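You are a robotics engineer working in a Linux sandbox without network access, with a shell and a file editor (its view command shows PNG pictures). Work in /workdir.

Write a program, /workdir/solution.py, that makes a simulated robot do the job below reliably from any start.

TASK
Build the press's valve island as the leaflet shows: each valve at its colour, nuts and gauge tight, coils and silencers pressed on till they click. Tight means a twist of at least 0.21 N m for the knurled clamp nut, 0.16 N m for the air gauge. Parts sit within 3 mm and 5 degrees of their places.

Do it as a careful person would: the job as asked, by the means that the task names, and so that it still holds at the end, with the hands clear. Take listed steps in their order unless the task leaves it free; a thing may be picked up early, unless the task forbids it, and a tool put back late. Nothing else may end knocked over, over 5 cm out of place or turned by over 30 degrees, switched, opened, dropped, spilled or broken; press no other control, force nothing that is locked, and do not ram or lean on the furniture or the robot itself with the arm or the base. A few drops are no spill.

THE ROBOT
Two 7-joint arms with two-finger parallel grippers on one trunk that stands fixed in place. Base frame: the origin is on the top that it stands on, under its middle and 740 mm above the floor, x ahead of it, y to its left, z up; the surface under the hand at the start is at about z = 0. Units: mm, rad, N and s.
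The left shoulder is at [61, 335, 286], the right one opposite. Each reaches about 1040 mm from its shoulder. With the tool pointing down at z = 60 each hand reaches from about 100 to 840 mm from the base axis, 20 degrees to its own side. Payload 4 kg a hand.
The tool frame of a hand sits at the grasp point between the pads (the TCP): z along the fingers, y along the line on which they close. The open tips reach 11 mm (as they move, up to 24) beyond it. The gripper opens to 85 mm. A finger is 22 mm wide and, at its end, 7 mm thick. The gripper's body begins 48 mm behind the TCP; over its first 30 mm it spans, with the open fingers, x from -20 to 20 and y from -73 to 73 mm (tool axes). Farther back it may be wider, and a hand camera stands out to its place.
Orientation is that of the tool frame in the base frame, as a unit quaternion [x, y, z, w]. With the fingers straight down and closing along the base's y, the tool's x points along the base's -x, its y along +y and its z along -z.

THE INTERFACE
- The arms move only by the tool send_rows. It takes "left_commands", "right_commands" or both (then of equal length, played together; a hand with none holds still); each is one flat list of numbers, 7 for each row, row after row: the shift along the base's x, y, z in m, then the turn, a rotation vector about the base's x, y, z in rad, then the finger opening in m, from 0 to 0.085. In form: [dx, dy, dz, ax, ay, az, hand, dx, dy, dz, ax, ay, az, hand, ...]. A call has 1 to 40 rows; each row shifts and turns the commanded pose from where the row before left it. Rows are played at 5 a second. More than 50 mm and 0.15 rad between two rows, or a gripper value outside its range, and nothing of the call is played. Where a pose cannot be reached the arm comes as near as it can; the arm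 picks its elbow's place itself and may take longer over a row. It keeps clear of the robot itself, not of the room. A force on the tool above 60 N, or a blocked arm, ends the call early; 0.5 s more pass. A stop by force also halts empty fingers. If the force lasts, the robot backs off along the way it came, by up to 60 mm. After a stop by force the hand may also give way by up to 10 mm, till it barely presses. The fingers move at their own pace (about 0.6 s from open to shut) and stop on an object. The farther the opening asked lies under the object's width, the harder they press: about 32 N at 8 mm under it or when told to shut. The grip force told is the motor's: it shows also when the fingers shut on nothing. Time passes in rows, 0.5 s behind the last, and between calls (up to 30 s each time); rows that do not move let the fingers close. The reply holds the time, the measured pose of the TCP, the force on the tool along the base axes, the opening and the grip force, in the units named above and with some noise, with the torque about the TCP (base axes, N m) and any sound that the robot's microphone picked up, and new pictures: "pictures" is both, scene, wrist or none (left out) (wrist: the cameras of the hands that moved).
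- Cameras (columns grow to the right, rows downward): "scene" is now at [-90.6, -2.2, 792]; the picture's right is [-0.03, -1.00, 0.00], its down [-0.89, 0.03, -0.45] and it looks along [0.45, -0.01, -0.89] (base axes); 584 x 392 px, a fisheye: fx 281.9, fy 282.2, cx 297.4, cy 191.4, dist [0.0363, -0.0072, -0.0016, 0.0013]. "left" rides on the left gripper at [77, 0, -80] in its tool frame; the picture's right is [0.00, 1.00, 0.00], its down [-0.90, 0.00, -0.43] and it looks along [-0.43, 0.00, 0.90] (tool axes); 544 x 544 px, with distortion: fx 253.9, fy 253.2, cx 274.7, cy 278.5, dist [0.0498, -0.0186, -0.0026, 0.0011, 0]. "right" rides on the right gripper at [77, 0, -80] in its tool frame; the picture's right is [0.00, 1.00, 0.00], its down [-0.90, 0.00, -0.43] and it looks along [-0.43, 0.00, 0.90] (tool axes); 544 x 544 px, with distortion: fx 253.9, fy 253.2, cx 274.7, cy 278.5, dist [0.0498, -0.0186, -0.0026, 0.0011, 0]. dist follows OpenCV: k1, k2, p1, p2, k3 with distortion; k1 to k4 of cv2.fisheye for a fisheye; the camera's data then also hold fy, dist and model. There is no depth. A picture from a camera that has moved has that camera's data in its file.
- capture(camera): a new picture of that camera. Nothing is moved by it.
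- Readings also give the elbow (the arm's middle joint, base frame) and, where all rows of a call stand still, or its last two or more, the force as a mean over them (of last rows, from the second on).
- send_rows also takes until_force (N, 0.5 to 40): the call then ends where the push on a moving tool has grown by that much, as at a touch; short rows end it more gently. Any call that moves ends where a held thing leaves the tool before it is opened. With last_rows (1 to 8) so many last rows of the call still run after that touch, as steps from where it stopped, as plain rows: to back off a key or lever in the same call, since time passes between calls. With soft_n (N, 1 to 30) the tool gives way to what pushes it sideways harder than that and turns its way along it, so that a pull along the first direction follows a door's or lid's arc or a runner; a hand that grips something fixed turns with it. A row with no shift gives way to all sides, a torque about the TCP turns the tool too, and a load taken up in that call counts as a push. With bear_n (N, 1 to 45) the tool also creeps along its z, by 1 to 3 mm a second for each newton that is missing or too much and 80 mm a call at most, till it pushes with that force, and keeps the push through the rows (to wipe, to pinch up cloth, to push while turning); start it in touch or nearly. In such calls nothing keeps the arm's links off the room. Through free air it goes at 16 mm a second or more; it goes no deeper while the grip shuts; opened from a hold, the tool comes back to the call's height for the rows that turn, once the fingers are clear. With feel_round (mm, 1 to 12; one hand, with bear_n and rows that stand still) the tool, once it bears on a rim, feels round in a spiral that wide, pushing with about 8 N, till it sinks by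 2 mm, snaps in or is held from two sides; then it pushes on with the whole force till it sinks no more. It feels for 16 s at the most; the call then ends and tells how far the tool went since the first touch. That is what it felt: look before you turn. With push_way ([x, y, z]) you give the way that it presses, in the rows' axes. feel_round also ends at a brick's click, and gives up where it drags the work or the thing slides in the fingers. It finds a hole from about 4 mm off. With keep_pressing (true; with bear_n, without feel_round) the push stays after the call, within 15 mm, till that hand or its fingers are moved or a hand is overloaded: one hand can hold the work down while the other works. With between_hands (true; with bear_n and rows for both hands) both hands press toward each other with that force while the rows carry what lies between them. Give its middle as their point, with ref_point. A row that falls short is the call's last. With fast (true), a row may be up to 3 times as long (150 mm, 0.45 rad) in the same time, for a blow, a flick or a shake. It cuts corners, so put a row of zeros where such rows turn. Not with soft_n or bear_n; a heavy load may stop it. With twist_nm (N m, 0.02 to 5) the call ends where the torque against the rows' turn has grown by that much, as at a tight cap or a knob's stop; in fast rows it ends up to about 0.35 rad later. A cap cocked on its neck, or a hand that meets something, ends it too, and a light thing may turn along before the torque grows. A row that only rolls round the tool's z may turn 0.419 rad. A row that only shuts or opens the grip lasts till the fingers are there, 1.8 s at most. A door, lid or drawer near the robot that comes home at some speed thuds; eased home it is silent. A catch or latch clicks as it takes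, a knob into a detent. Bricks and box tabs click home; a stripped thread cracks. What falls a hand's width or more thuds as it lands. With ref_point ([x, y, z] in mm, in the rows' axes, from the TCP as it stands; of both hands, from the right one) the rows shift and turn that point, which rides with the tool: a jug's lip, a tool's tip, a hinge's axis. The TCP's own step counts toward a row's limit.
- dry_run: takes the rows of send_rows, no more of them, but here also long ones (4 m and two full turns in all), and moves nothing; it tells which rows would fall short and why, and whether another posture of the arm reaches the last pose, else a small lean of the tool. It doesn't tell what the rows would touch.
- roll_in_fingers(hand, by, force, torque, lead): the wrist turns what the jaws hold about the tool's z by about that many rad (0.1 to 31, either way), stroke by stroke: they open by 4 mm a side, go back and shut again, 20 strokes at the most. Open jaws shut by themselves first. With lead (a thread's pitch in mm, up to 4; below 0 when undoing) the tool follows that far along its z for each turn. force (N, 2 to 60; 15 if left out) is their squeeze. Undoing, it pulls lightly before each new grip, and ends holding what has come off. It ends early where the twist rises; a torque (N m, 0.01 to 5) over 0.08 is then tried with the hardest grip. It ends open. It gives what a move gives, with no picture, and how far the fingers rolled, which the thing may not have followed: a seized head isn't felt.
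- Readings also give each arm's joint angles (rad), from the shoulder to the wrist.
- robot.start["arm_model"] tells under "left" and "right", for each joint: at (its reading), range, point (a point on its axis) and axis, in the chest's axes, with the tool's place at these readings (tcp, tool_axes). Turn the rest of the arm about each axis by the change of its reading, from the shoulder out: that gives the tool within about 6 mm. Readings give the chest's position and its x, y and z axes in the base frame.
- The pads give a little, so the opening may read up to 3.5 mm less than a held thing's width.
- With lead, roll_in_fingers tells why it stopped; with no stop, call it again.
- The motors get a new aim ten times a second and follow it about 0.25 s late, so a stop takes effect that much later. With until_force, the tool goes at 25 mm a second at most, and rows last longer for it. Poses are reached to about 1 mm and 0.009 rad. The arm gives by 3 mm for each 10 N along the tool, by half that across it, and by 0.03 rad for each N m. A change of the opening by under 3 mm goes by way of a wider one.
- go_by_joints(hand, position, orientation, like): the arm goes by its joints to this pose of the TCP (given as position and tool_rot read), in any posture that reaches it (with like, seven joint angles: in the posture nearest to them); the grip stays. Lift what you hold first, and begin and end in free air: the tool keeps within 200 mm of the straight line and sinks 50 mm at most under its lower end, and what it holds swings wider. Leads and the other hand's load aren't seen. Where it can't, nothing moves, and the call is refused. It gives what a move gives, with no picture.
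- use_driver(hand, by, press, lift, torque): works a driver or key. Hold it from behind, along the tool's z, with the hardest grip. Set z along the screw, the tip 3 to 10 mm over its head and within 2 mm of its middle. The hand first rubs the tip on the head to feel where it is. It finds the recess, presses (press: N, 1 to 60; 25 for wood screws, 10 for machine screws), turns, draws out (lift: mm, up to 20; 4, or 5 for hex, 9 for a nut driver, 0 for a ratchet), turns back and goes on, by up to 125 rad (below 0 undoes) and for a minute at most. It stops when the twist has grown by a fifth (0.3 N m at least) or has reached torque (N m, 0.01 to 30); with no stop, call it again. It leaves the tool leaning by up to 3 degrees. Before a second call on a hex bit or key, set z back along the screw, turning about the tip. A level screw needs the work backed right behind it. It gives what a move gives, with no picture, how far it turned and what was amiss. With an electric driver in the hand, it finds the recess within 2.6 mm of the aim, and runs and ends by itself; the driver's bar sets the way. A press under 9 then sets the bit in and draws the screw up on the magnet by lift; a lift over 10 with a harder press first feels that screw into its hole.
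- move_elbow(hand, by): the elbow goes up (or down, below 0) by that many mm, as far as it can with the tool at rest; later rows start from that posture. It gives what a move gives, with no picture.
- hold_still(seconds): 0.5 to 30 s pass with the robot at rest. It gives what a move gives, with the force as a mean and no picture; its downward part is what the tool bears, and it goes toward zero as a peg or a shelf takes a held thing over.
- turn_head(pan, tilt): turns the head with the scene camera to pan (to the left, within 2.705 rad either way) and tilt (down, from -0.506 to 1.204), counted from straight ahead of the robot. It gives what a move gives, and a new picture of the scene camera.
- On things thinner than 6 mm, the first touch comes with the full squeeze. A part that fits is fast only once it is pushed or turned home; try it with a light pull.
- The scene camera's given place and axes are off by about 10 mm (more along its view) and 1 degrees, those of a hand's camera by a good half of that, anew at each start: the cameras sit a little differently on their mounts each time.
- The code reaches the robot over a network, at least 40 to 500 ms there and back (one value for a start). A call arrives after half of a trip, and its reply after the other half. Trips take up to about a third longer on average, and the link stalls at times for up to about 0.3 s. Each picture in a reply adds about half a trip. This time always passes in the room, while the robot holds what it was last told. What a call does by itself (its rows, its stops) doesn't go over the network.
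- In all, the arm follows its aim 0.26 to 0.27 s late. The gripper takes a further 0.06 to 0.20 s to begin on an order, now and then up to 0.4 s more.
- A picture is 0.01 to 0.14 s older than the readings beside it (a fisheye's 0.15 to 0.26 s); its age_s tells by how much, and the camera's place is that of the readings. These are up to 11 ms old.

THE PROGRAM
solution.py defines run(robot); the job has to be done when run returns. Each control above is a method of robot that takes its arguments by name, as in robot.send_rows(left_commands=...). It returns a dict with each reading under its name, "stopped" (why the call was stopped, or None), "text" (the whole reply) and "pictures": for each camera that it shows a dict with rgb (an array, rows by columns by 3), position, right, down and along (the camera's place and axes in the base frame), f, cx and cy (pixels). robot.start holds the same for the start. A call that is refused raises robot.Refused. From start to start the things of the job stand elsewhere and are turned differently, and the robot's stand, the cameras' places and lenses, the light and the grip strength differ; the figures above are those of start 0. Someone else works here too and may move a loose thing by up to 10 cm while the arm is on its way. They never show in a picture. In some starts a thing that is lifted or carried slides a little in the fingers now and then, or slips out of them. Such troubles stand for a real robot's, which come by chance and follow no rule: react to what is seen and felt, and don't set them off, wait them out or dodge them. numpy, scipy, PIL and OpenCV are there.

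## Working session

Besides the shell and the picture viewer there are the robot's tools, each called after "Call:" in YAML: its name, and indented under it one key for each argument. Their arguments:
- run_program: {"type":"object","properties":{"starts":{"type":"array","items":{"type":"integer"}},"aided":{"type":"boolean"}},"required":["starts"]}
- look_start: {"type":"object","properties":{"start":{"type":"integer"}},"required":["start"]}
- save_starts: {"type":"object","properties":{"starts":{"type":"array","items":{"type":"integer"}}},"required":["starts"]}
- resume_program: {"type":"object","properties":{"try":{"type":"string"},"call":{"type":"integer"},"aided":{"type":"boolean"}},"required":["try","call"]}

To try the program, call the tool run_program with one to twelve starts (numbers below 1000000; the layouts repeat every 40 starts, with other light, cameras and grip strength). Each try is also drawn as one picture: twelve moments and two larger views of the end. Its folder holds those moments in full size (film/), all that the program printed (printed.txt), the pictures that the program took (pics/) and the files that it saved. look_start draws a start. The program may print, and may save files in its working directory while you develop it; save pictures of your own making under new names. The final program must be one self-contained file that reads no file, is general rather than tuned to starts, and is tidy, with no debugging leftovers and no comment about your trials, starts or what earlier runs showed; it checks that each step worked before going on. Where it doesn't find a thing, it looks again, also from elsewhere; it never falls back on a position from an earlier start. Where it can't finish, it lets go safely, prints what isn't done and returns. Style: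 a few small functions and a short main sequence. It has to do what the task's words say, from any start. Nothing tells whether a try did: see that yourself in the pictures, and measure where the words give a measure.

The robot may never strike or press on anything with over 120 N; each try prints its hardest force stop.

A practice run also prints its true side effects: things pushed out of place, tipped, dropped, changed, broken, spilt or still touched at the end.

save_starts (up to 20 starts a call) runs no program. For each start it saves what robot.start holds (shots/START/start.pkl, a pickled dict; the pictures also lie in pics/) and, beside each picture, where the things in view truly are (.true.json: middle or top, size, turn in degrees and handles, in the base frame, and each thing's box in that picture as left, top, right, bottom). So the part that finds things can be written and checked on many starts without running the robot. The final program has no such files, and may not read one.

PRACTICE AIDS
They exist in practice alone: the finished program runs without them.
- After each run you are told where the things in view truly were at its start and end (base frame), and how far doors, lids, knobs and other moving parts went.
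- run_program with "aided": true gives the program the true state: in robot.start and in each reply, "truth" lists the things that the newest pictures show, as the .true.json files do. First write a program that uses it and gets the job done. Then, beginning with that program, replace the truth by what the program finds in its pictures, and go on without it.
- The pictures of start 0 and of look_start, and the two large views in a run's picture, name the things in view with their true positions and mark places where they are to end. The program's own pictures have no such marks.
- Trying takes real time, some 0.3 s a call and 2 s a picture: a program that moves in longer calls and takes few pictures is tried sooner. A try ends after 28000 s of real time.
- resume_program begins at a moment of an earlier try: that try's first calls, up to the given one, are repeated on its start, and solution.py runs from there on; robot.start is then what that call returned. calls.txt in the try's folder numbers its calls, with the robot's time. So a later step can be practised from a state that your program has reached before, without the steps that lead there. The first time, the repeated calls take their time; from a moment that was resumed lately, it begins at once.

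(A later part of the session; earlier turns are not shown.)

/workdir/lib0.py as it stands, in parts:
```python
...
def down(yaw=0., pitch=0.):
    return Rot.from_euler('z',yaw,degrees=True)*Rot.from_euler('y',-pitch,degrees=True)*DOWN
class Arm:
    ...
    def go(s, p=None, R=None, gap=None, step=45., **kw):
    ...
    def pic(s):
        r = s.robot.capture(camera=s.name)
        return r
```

Call:
run_program:
  starts: [0]
  aided: true

```text
start 0: the program ran to its end; ended at 31 s after 29 calls; force stops 0; side effects: none; picture: runs/004_start0/film.png
truly, at the start (base frame, mm): throttle plate middle [263.0, 316.0, 6.0], turned -120.0 degrees; blue valve middle [598.0, 169.0, 24.0], turned 31.0 degrees; throttle plate middle [69.0, 162.0, 6.0], turned 31.0 degrees; red valve middle [396.0, 25.0, 24.0], turned -24.0 degrees; throttle plate middle [339.0, 332.0, 6.0], turned 149.0 degrees; green valve middle [338.0, 171.0, 24.0], turned -129.0 degrees; throttle plate middle [239.0, 401.0, 6.0], turned 44.0 degrees; yellow valve middle [413.0, 184.0, 24.0], turned 170.0 degrees; black clamp bar middle [474.0, 216.0, 5.0], turned -92.0 degrees; black coil middle [234.0, -362.0, 16.0], turned 75.0 degrees; black coil middle [251.0, -415.0, 16.0], turned -66.0 degrees; knurled clamp nut middle [447.0, -262.0, 7.0], turned 178.0 degrees; white silencer middle [388.0, -366.0, 24.0], turned 134.0 degrees; knurled clamp nut middle [458.0, -322.0, 7.0], turned 167.0 degrees; white silencer middle [304.0, -479.0, 24.0], turned -115.0 degrees; air gauge middle [355.0, -485.0, 28.0], turned -90.0 degrees
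truly, at the end (base frame, mm): throttle plate middle [263.0, 316.0, 6.0], turned -120.0 degrees; blue valve middle [598.0, 169.0, 24.0], turned 31.0 degrees; throttle plate middle [69.0, 162.0, 6.0], turned 31.0 degrees; red valve middle [396.0, 25.0, 24.0], turned -24.0 degrees; throttle plate middle [339.0, 332.0, 6.0], turned 149.0 degrees; green valve middle [338.0, 171.0, 24.0], turned -129.0 degrees; throttle plate middle [239.0, 401.0, 6.0], turned 44.0 degrees; yellow valve middle [413.0, 184.0, 24.0], turned 170.0 degrees; black clamp bar middle [474.0, 216.0, 5.0], turned -92.0 degrees; black coil middle [234.0, -362.0, 16.0], turned 75.0 degrees; black coil middle [251.0, -415.0, 16.0], turned -66.0 degrees; black coil middle [136.0, -387.0, 16.0], turned -137.0 degrees; black coil middle [161.0, -437.0, 16.0], turned -165.0 degrees; knurled clamp nut middle [447.0, -262.0, 7.0], turned 178.0 degrees; white silencer middle [388.0, -366.0, 24.0], turned 134.0 degrees; knurled clamp nut middle [458.0, -322.0, 7.0], turned 167.0 degrees
', 'centre': [396.0, 25.0, 24.0], 'size': [22.0, 56.0, 48.0], 'yaw': -24.0, 'tilt': 0, 'foot_top_z': [0.0, 48.0]}, {'name': 'throttle plate', 'centre': [339.0, 332.0, 6.0], 'size': [22.0, 56.0, 12.0], 'yaw': 149.0, 'tilt': 0, 'foot_top_z': [0.0, 12.0]}, {'name': 'green valve', 'centre': [338.0, 171.0, 24.0], 'size': [22.0, 56.0, 48.0], 'yaw': -129.0, 'tilt': 0, 'foot_top_z': [0.0, 48.0]}, {'name': 'throttle plate', 'centre': [239.0, 401.0, 6.0], 'size': [22.0, 56.0, 12.0], 'yaw': 44.0, 'tilt': 0, 'foot_top_z': [0.0, 12.0]}, {'name': 'yellow valve', 'centre': [413.0, 184.0, 24.0], 'size': [22.0, 56.0, 48.0], 'yaw': 170.0, 'tilt': 0, 'foot_top_z': [0.0, 48.0]}, {'name': 'black clamp bar', 'centre': [474.0, 216.0, 5.0], 'size':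 [224.0, 18.0, 10.0], 'yaw': -92.0, 'tilt': 0, 'foot_top_z': [0.0, 10.0]}, {'name': 'black coil', 'centre': [234.0, -362.0, 16.0], 'size': [22.0, 22.0, 32.0], 'yaw': 75.0, 'tilt': 0, 'foot_top_z': [0.0, 32.0]}, {'name': 'black coil', 'centre': [251.0, -415.0, 16.0], 'size': [22.0, 22.0, 32.0], 'yaw': -66.0, 'tilt': 0, 'foot_top_z': [0.0, 32.0]}, {'name': 'knurled clamp nut', 'centre': [447.0, -262.0, 7.0], 'size': [28.0, 28.0, 14.0], 'yaw': 178.0, 'tilt': 0, 'foot_top_z': [0.0, 14.0]}, {'name': 'white silencer', 'centre': [388.0, -366.0, 24.0], 'size': [16.0, 16.0, 47.0], 'yaw': 134.0, 'tilt': 0, 'foot_top_z': [0.0, 47.0]}, {'name': 'knurled clamp nut', 'centre': [458.0, -322.0, 7.0], 'size': [28.0, 28.0, 14.0], 'yaw': 167.0, 'tilt': 0, 'foot_top_z': [0.0, 14.0]}, {'name': 'white silencer', 'centre': [304.0, -479.0, 24.0], 'size': [16.0, 16.0, 47.0], 'yaw': -115.0, 'tilt': 0, 'foot_top_z': [0.0, 47.0]}, {'name': 'air gauge', 'centre': [355.0, -485.0, 28.0], 'size': [40.0, 40.0, 36.0], 'yaw': -90.0, 'tilt': 0, 'foot_top_z': [10.0, 46.0]}]
t: 31.0
left_position: [298.2, 330.1, 101.0]
left_tool_rot: [0.0, 1.0, 0.0, 0.0]
left_force: [0.1, -0.9, -0.3]
left_torque: [0.0, -0.02, 0.01]
left_finger_gap: 85.0
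left_grip_force: 0.1
left_joint angles: [-0.112, 0.251, -0.127, 2.445, 0.073, 0.449, 3.065]
left_elbow: [162.1, 346.6, 695.2]
right_position: [270.7, -400.1, 100.0]
right_tool_rot: [-0.001, 1.0, 0.0, 0.0]
right_force: [-0.7, -0.1, 0.7]
right_torque: [0.0, -0.02, 0.02]
right_finger_gap: 85.3
right_grip_force: 0.1
right_joint angles: [-1.136, 0.41, -1.023, 2.471, 0.696, 0.56, 2.677]
right_elbow: [121.2, -480.1, 674.1]
chest position: [-0.1, -0.1, 285.9]
chest axes: [[1.0, 0.0, 0.0], [0.0, 1.0, 0.0], [0.0, 0.0, 1.0]]
head pan, tilt: [0.0, 1.1]
```

```bash
cd /workdir; ls runs/004_start0 runs/004_start0/pics; cat runs/004_start0/calls.txt | cut -c1-200 | head -40
```

```text
runs/004_start0:
calls.txt
film
film.png
pics
printed.txt
solution.py

runs/004_start0/pics:
000_left.json
000_left.png
000_right.json
000_right.png
000_scene.json
000_scene.png
003_right.json
003_right.png
006_right.json
006_right.png
008_right.json
008_right.png
010_right.json
010_right.png
013_right.json
013_right.png
016_right.json
016_right.png
019_right.json
019_right.png
021_right.json
021_right.png
023_right.json
023_right.png
026_right.json
026_right.png
028_right.json
028_right.png
030_left.json
030_left.png
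033_left.json
033_left.png
034_scene.json
034_scene.png
1 2.4 s send_rows
2 4.0 s send_rows
3 4.0 s capture
4 5.3 s send_rows
5 5.5 s capture
6 7.0 s send_rows
7 7.1 s capture
8 8.5 s send_rows
9 8.6 s capture
10 10.8 s send_rows
11 10.9 s capture
12 13.4 s send_rows
13 14.8 s send_rows
14 14.9 s capture
15 16.2 s send_rows
16 16.3 s capture
17 17.9 s send_rows
18 18.0 s capture
19 20.4 s send_rows
20 20.5 s capture
21 23.9 s send_rows
22 24.0 s capture
23 25.8 s send_rows
24 25.9 s capture
25 27.9 s send_rows
26 28.0 s capture
27 29.8 s send_rows
28 29.8 s capture
29 31.0 s turn_head
```

View /workdir/runs/004_start0/film.png

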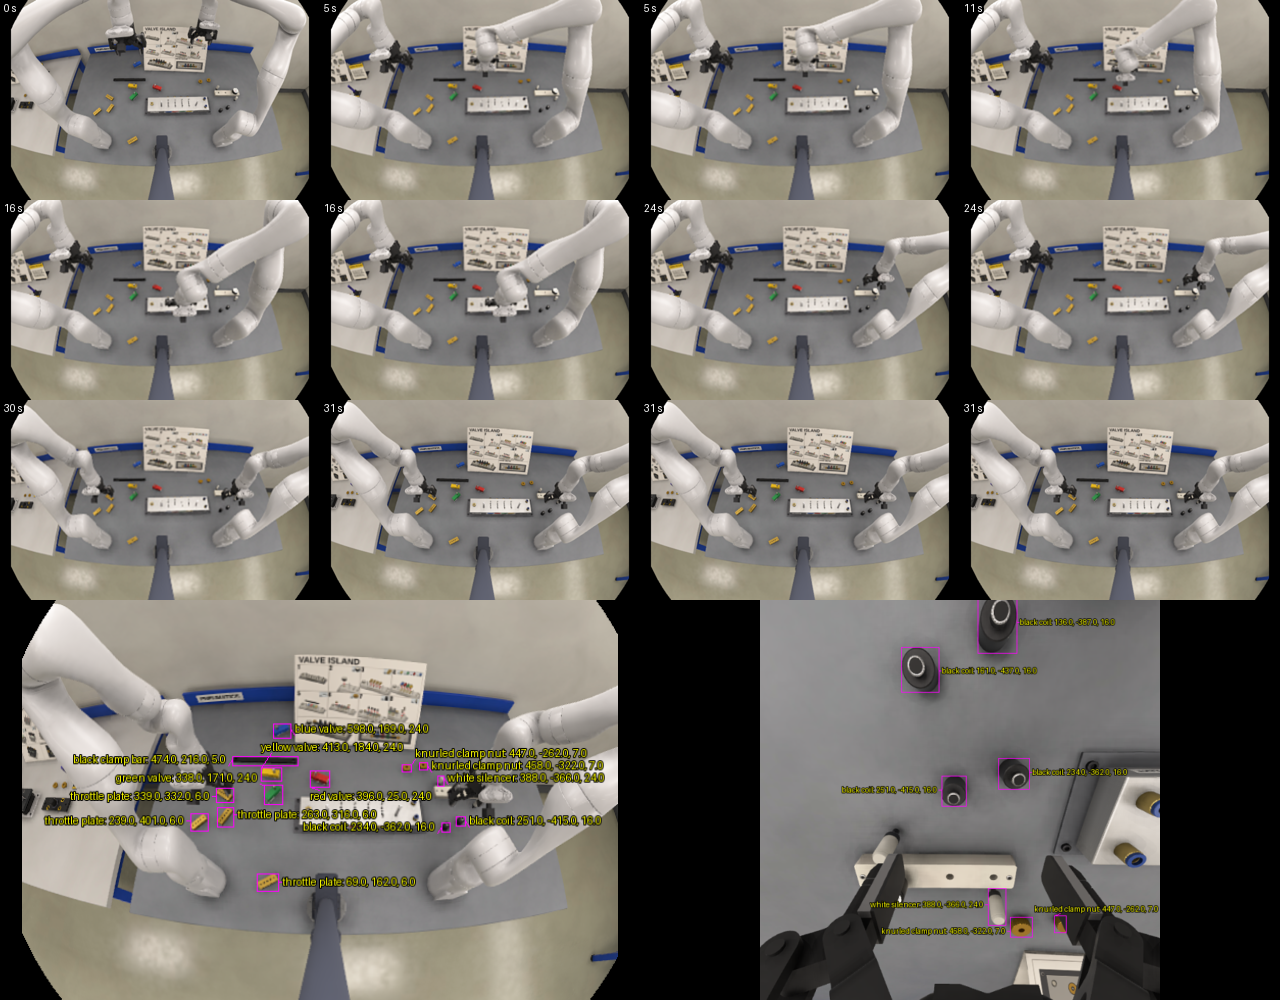

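```bash
cd /workdir; cat > mont.py <<'E'
import sys
from PIL import Image
# mont.py out cols scale rot files...
out,cols,sc,rot=sys.argv[1],int(sys.argv[2]),float(sys.argv[3]),int(sys.argv[4])
ims=[Image.open(f).convert('RGB').rotate(rot,expand=True) for f in sys.argv[5:]]
ims=[i.resize((int(i.width*sc),int(i.height*sc)),Image.LANCZOS) for i in ims]
w=max(i.width for i in ims);h=max(i.height for i in ims)
W=Image.new('RGB',(w*cols,h*((len(ims)+cols-1)//cols)))
for k,i in enumerate(ims): W.paste(i,(w*(k%cols),h*(k//cols)))
W.save(out)
E
P=runs/004_start0/pics; python3 mont.py pics/m.png 2 1.7 180 $P/006_right.png $P/008_right.png $P/010_right.png $P/013_right.png;  python3 mont.py pics/m2.png 2 1.7 180 $P/019_right.png $P/021_right.png $P/023_right.png $P/026_right.png
```

```text
(no output)
```

View /workdir/pics/m.png

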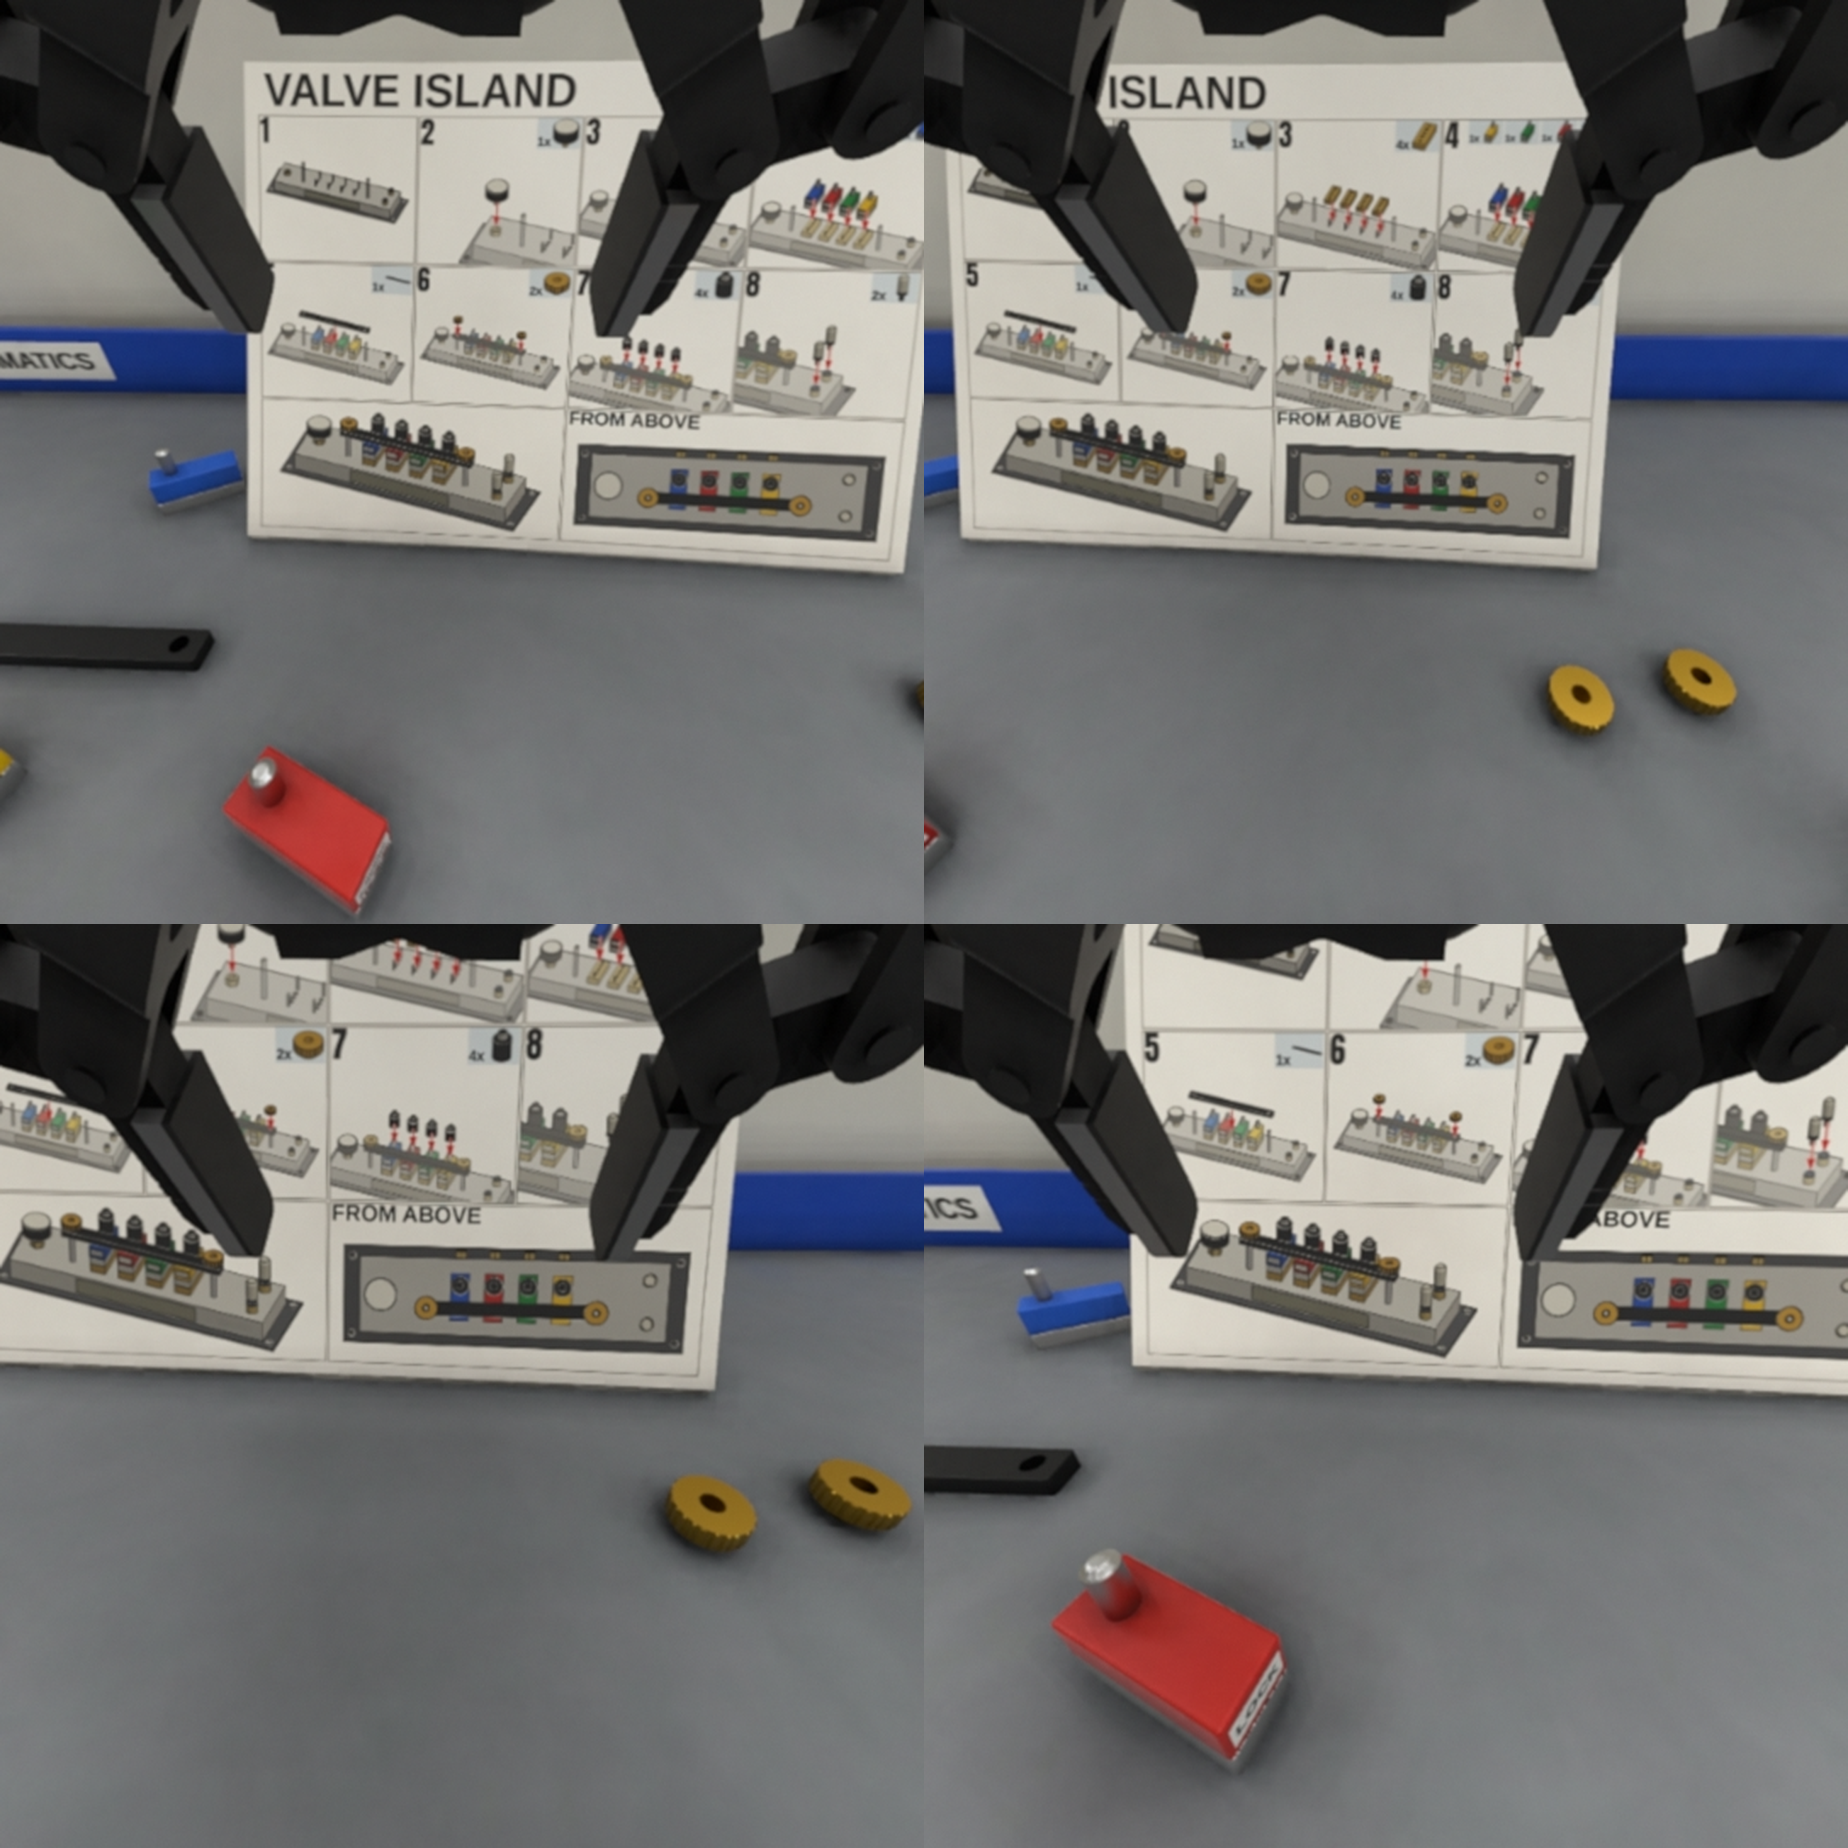

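View /workdir/pics/m2.png

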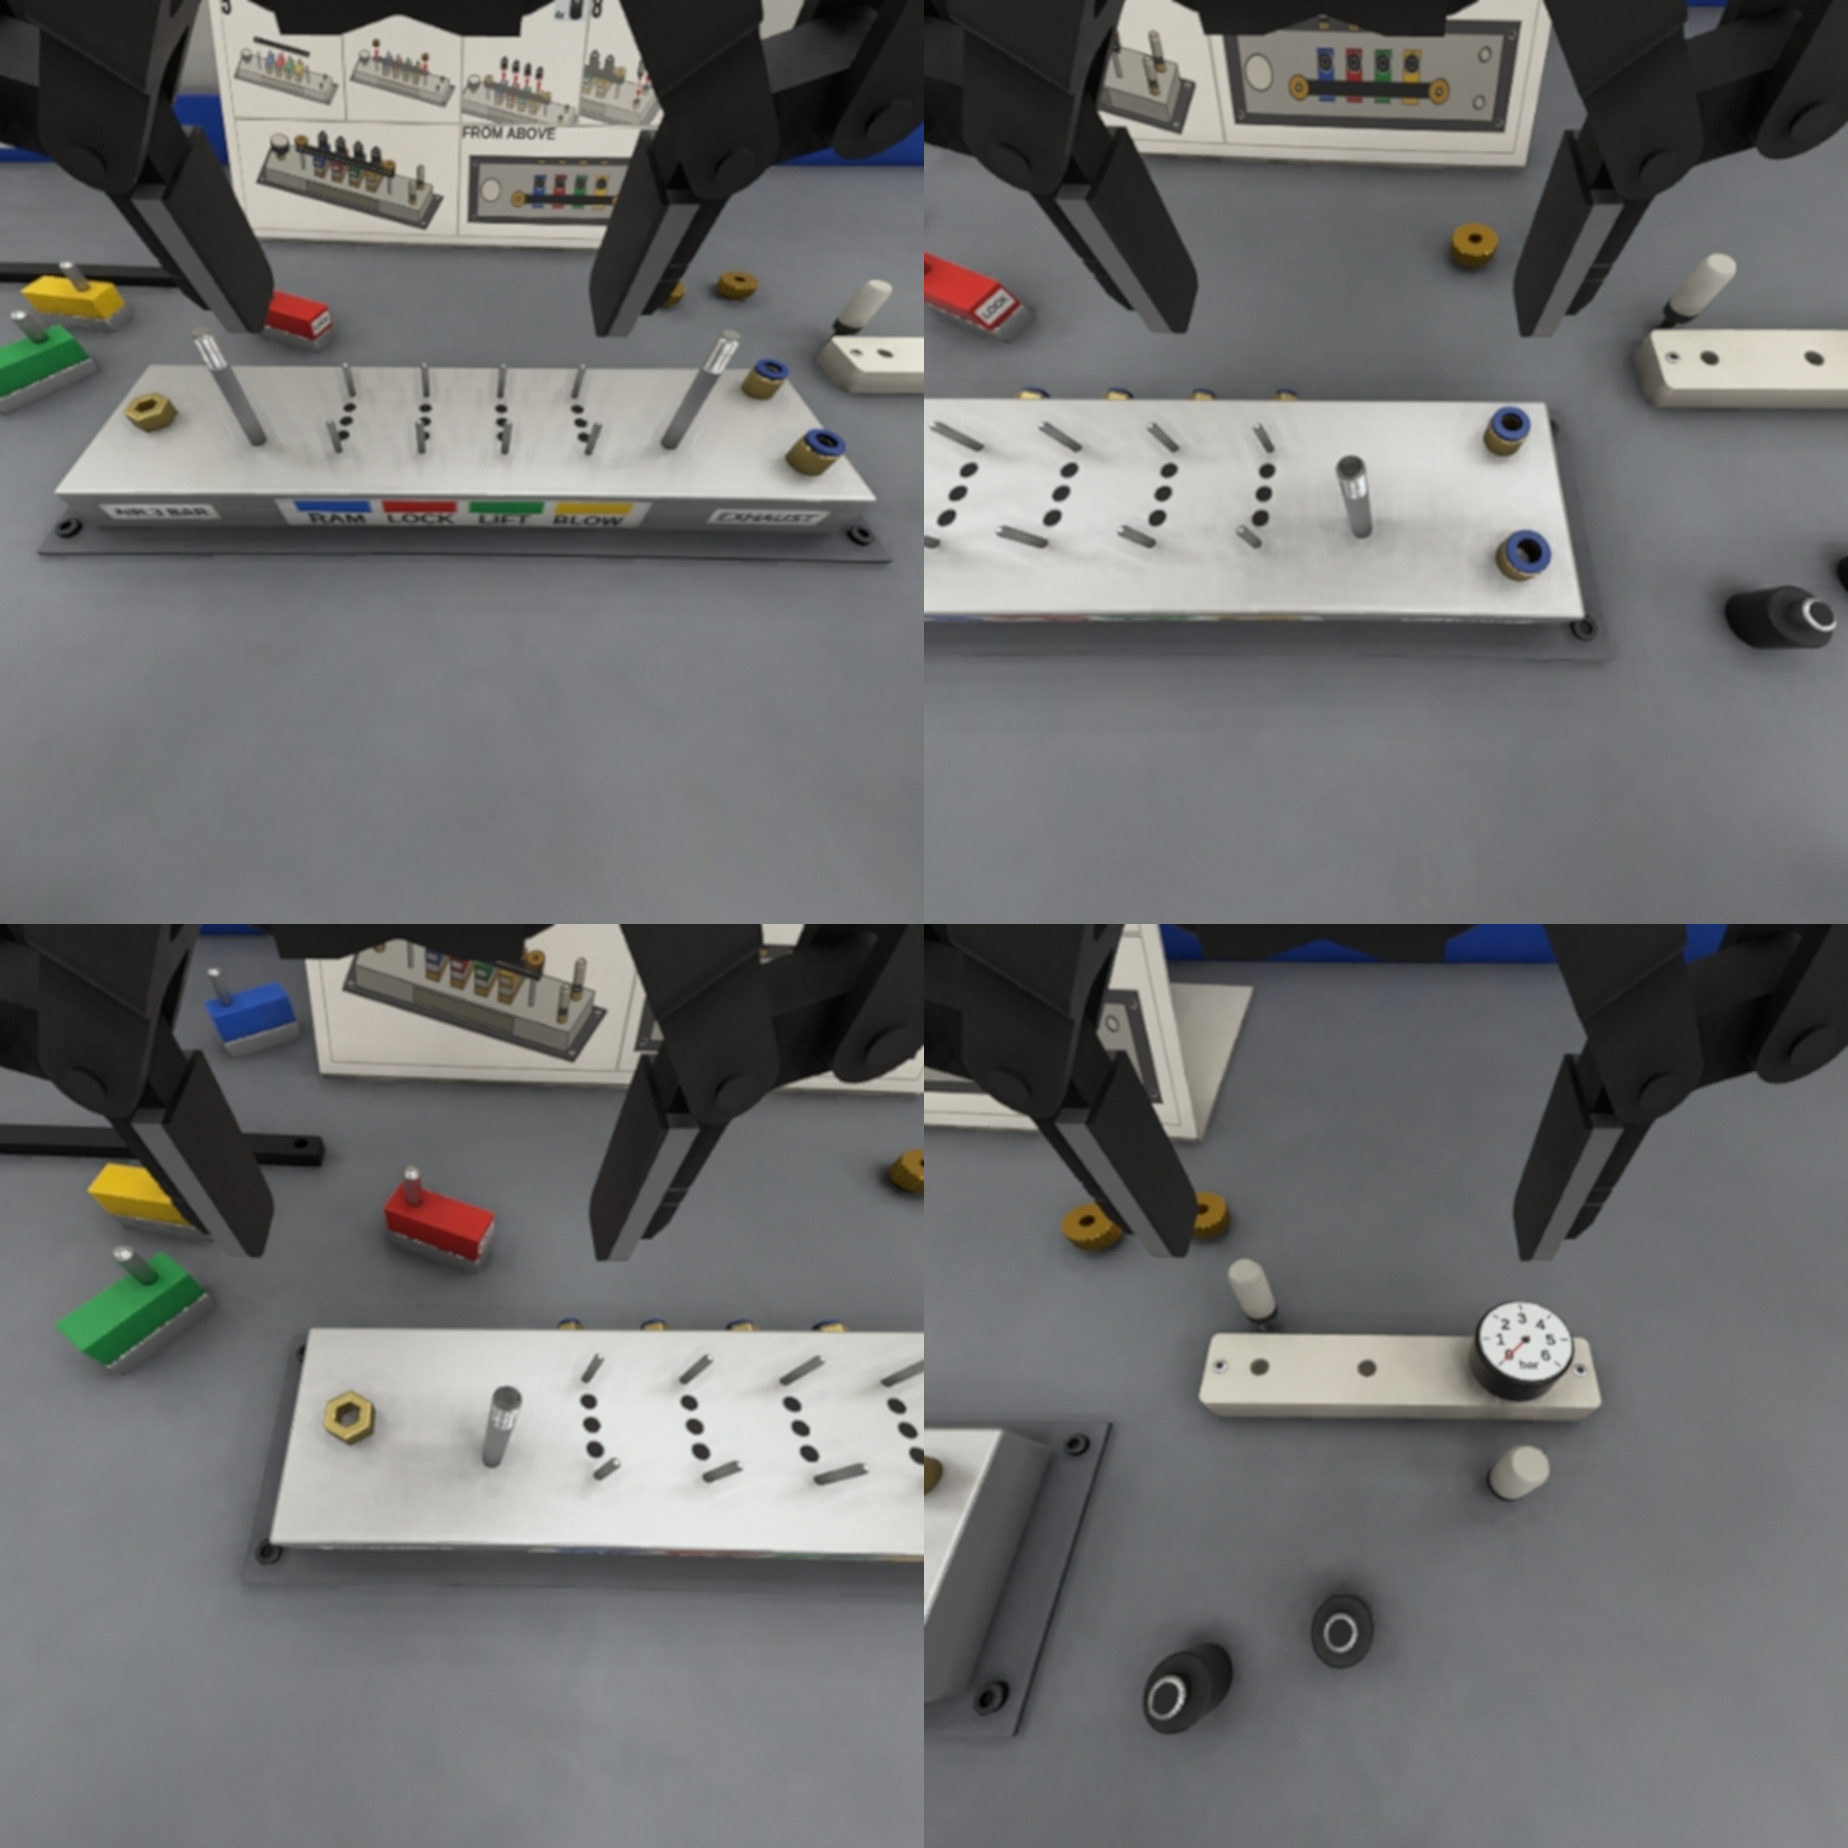

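```bash
cd /workdir; P=runs/004_start0/pics; python3 mont.py pics/m.png 2 1.7 180 $P/030_left.png $P/033_left.png; cat > rect.py <<'E'
import numpy as np, cv2, pickle, json
def project(cam, P):
    P=np.asarray(P,float); d=P-np.array(cam['position'])
    x=d@np.array(cam['right']); y=d@np.array(cam['down']); z=d@np.array(cam['along'])
    k=cam['dist']
    if cam['model']=='fisheye':
        r=np.hypot(x,y); th=np.arctan2(r,z); t2=th*th
        s=th*(1+t2*(k[0]+t2*(k[1]+t2*(k[2]+t2*k[3]))))/np.maximum(r,1e-9)
        a,b=x*s,y*s
    else:
        z=np.maximum(z,1e-3); x=x/z;y=y/z;r2=np.minimum(x*x+y*y,3.0); s=1+r2*(k[0]+r2*k[1])
        a=x*s+2*k[2]*x*y+k[3]*(r2+2*x*x); b=y*s+k[2]*(r2+2*y*y)+2*k[3]*x*y
    return np.stack([cam['cx']+cam['f']*a,cam['cy']+cam['fy']*b],-1)
def top(cam,z,x0,x1,y0,y1,res):
    xs=np.arange(x1,x0,-res); ys=np.arange(y1,y0,-res)
    X,Y=np.meshgrid(xs,ys,indexing='ij')
    uv=project(cam,np.stack([X,Y,np.full_like(X,z,dtype=float)],-1)).astype(np.float32)
    return cv2.remap(cam['rgb'],uv[...,0],uv[...,1],cv2.INTER_CUBIC)
def load(path):
    c=json.load(open(path+'.json')); c['rgb']=cv2.imread(path+'.png')[...,::-1].copy(); return c
def save(path,im): cv2.imwrite(path,np.ascontiguousarray(im[...,::-1]))
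def grid(ims,cols):
    h=max(i.shape[0] for i in ims);w=max(i.shape[1] for i in ims)
    W=np.zeros((h*((len(ims)+cols-1)//cols),w*cols,3),np.uint8)
    for k,i in enumerate(ims):
        if i.ndim==2: i=np.dstack([i]*3)
        W[h*(k//cols):h*(k//cols)+i.shape[0],w*(k%cols):w*(k%cols)+i.shape[1]]=i
    return W
E
python3 -c "
from rect import *
ims=[]
for s in range(30):
    c=pickle.load(open(f'shots/{s}/start.pkl','rb'))['pictures']['right']
    i=top(c,20,150,650,-650,100,2.0); cv2.putText(i,str(s),(5,240),0,0.8,(255,255,0),2); ims.append(i)
save('pics/m2.png',grid(ims,5))
"
```

```text
(no output)
```

View /workdir/pics/m.png

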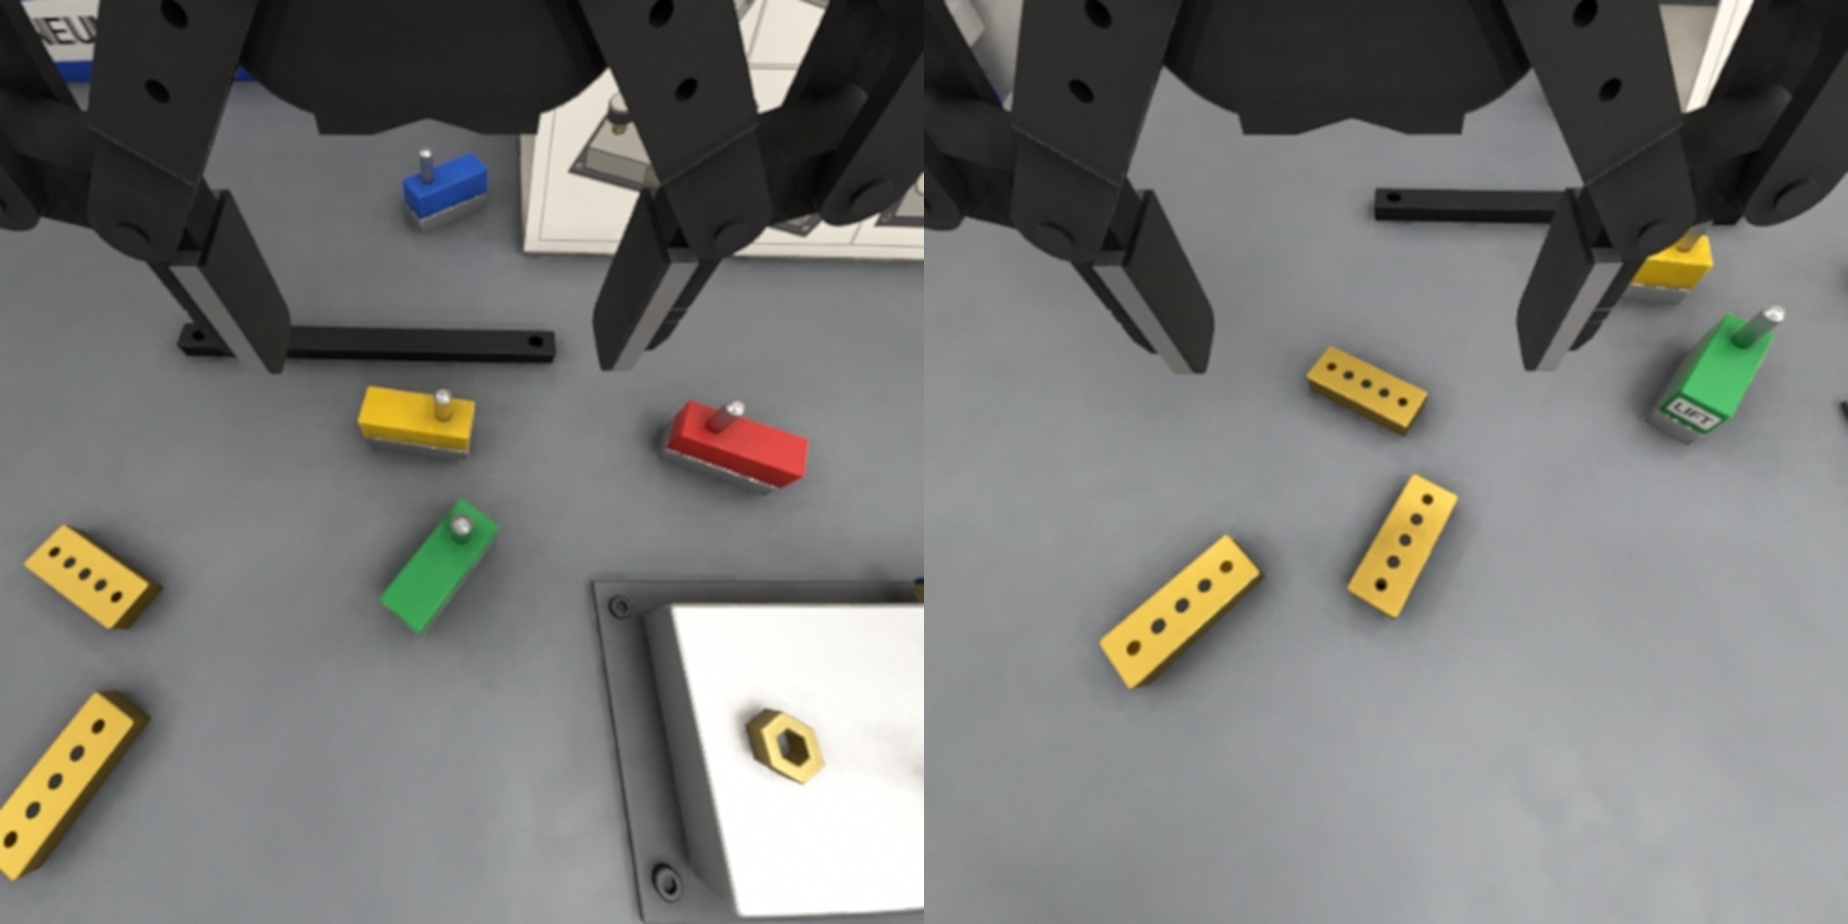

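View /workdir/pics/m2.png

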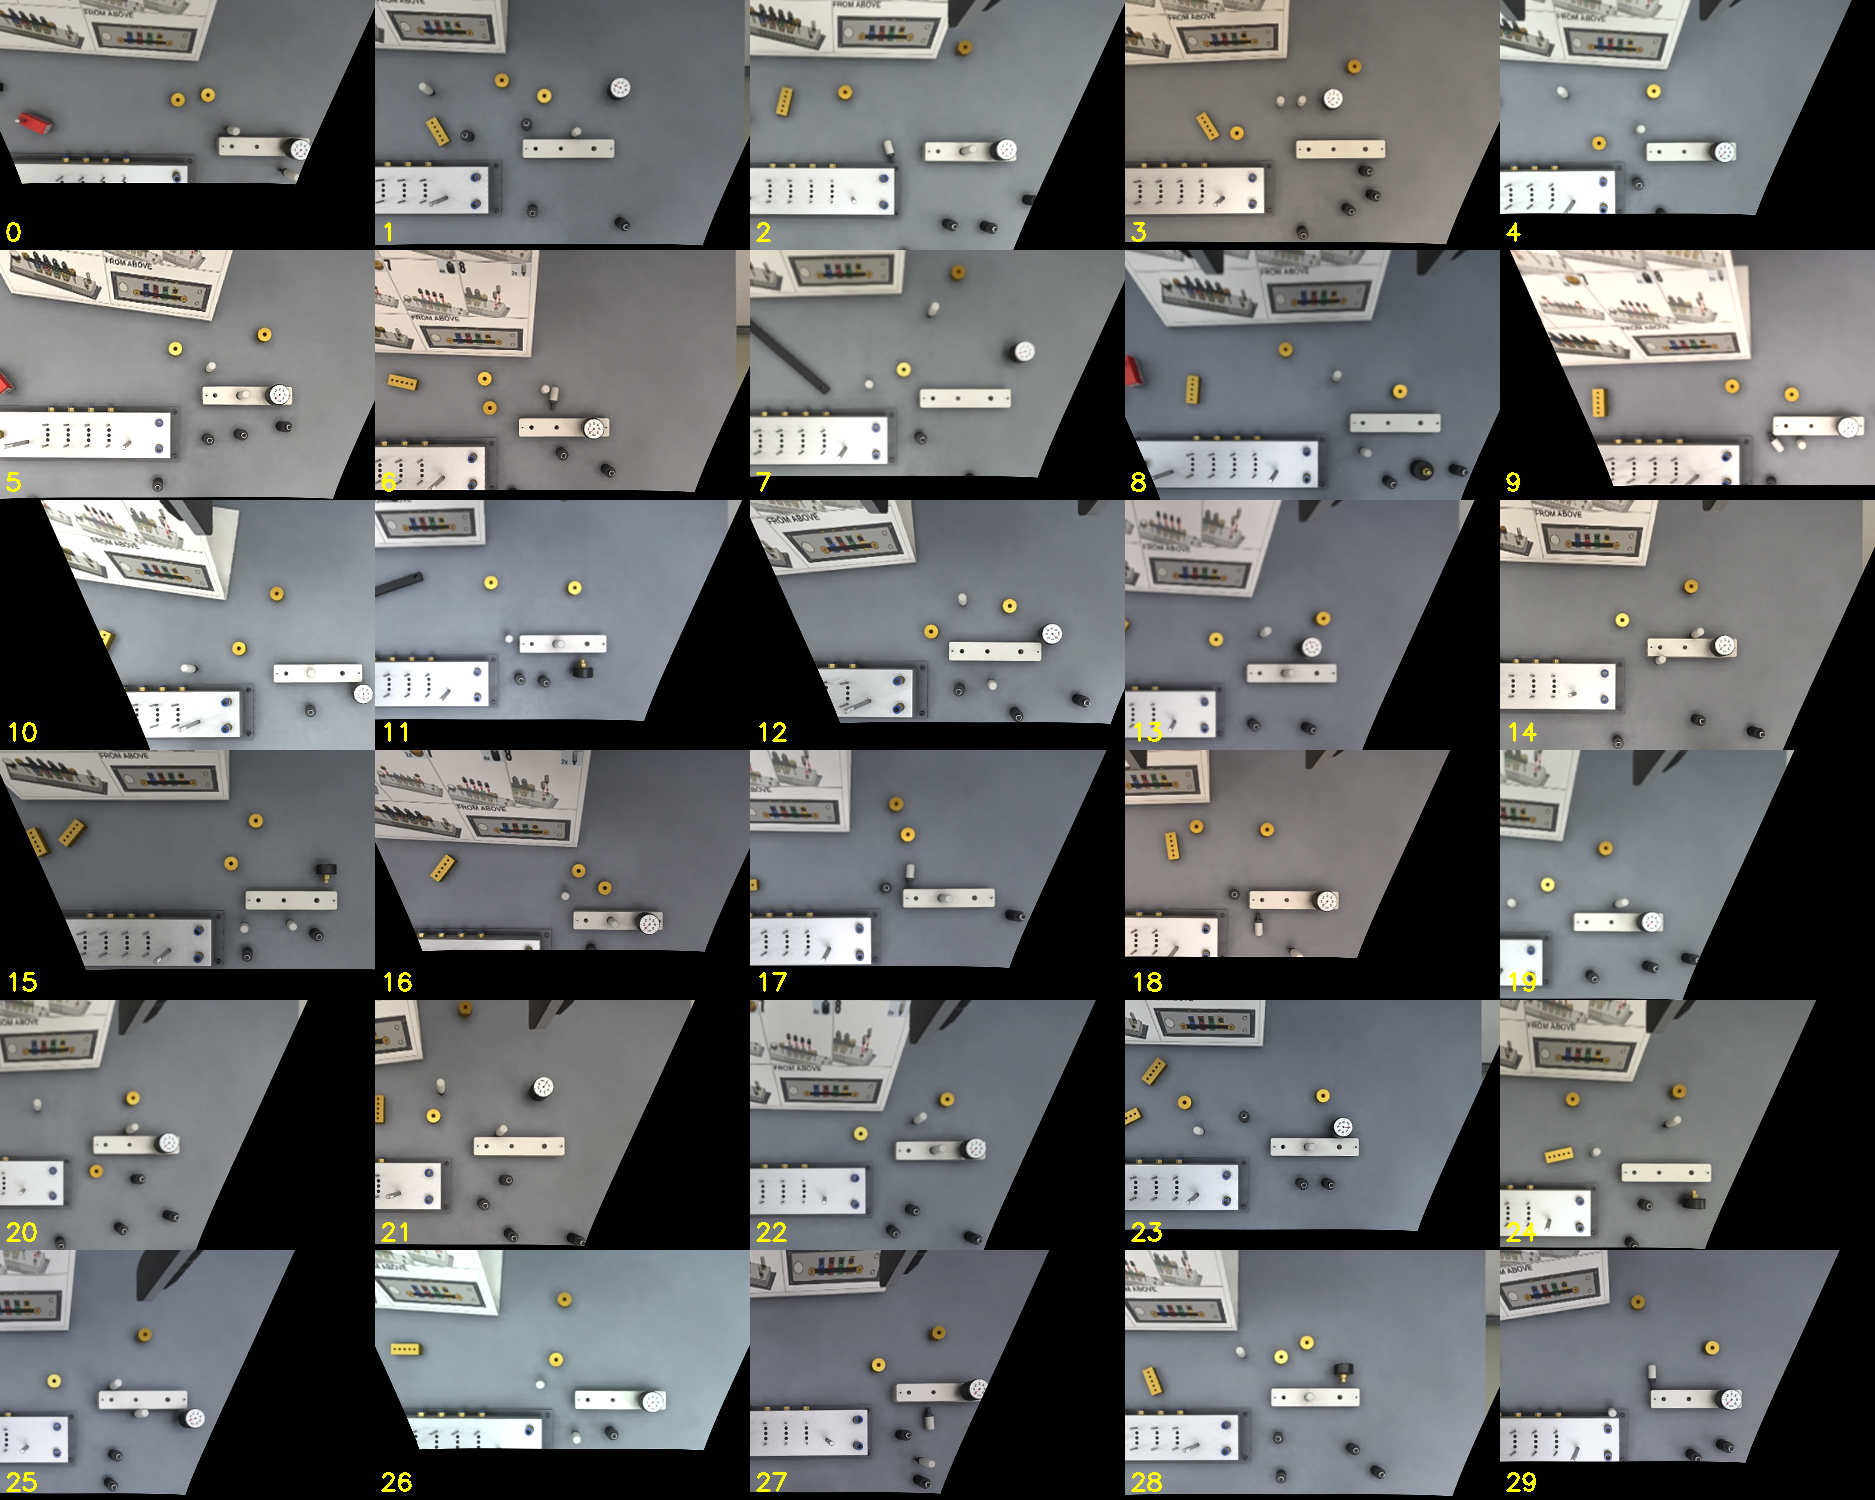

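```bash
cd /workdir; python3 - <<'E'
import json
for s in [1,8,11]:
  for c in ['scene','left','right']:
    d=json.load(open(f'shots/{s}/pics/000_{c}.true.json')); print(s,c,len(d['things']),[t['name'][-9:] for t in d['things']])
E
cat lib0.py > solution.py; cat >> solution.py <<'E'
LOG=[]
def snap(a,tag):
    r=a.pic(); c=r['pictures'][a.name]
    LOG.append(dict(tag=tag,hand=a.name,cam=c,p=r[a.name+'_position'],q=r[a.name+'_tool_rot'],gap=r[a.name+'_finger_gap'],j=r[a.name+'_joint angles'],truth=r.get('truth'),cmd=(a.p.copy(),a.R.as_quat())))
def view(a,target,yaw,pitch,dist):
    R=down(yaw,pitch)
    ax=R.apply([-0.43,0,0.9]); 
    p=np.array(target)-ax*dist-R.apply([77,0,-80])
    r=a.go(p,R); 
    snap(a,(yaw,pitch,dist)); print(a.name,yaw,pitch,np.round(p),r[a.name+'_position'],r[a.name+'_joint angles'])
def run(robot):
    L,R=Arm(robot,'left'),Arm(robot,'right')
    L.go([300,350,350]); 
    T=[280,-95,40]
    for yaw,pitch,dist in [(0,0,230),(0,-25,200),(0,20,240),(45,0,230),(90,0,230),(90,-25,200),(135,-10,230),(180,-10,230),(90,-10,260),(0,-10,300),(-45,0,230),(-90,-10,230),(0,-10,260)]:
        view(R,T,yaw,pitch,dist)
    R.go([300,-400,300],down(0,0))
    for yaw,pitch,dist in [(0,0,230),(0,-25,200),(0,20,240),(-45,0,230),(-90,0,230),(-90,-25,200),(-135,-10,230),(-180,-10,230),(-90,-10,260),(0,-10,300),(45,0,230),(90,-10,230),(0,-10,260)]:
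        view(L,T,yaw,pitch,dist)
    L.go([330,250,300],down(-90,0))
    R.go([330,-100,230],down(90,0))
    view(L,[330,-100,260],-90,64.5,280)
    for g in [85,66,56,30,22,0]:
        R.go(gap=g); robot.hold_still(seconds=0.5); snap(L,('grip',g)); snap(R,('grip',g))
    R.go([330,-100,230],down(0,0)); snap(L,('gripside',0)); snap(R,('gripside',0))
    pickle.dump(LOG,open('log.pkl','wb'))
E
```

```text
1 scene 16 ['tle plate', 'lue valve', 'tle plate', 'red valve', 'tle plate', 'een valve', 'tle plate', 'low valve', 'clamp bar', 'lack coil', 'lack coil', 'lack coil', 'lack coil', 'clamp nut', ' silencer', 'clamp nut']
1 left 16 ['tle plate', 'lue valve', 'tle plate', 'red valve', 'tle plate', 'een valve', 'tle plate', 'low valve', 'clamp bar', 'lack coil', 'lack coil', 'lack coil', 'lack coil', 'clamp nut', ' silencer', 'clamp nut']
1 right 16 ['tle plate', 'lue valve', 'tle plate', 'red valve', 'tle plate', 'een valve', 'tle plate', 'low valve', 'clamp bar', 'lack coil', 'lack coil', 'lack coil', 'lack coil', 'clamp nut', ' silencer', 'clamp nut']
8 scene 16 ['tle plate', 'lue valve', 'tle plate', 'red valve', 'tle plate', 'een valve', 'tle plate', 'low valve', 'clamp bar', 'lack coil', 'lack coil', 'lack coil', 'clamp nut', ' silencer', 'clamp nut', ' silencer']
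8 left 16 ['tle plate', 'lue valve', 'tle plate', 'red valve', 'tle plate', 'een valve', 'tle plate', 'low valve', 'clamp bar', 'lack coil', 'lack coil', 'lack coil', 'clamp nut', ' silencer', 'clamp nut', ' silencer']
8 right 16 ['tle plate', 'lue valve', 'tle plate', 'red valve', 'tle plate', 'een valve', 'tle plate', 'low valve', 'clamp bar', 'lack coil', 'lack coil', 'lack coil', 'clamp nut', ' silencer', 'clamp nut', ' silencer']
11 scene 16 ['tle plate', 'lue valve', 'tle plate', 'red valve', 'tle plate', 'een valve', 'tle plate', 'low valve', 'clamp bar', 'lack coil', 'lack coil', 'lack coil', 'lack coil', 'clamp nut', ' silencer', 'clamp nut']
11 left 16 ['tle plate', 'lue valve', 'tle plate', 'red valve', 'tle plate', 'een valve', 'tle plate', 'low valve', 'clamp bar', 'lack coil', 'lack coil', 'lack coil', 'lack coil', 'clamp nut', ' silencer', 'clamp nut']
11 right 16 ['tle plate', 'lue valve', 'tle plate', 'red valve', 'tle plate', 'een valve', 'tle plate', 'low valve', 'clamp bar', 'lack coil', 'lack coil', 'lack coil', 'lack coil', 'clamp nut', ' silencer', 'clamp nut']
```

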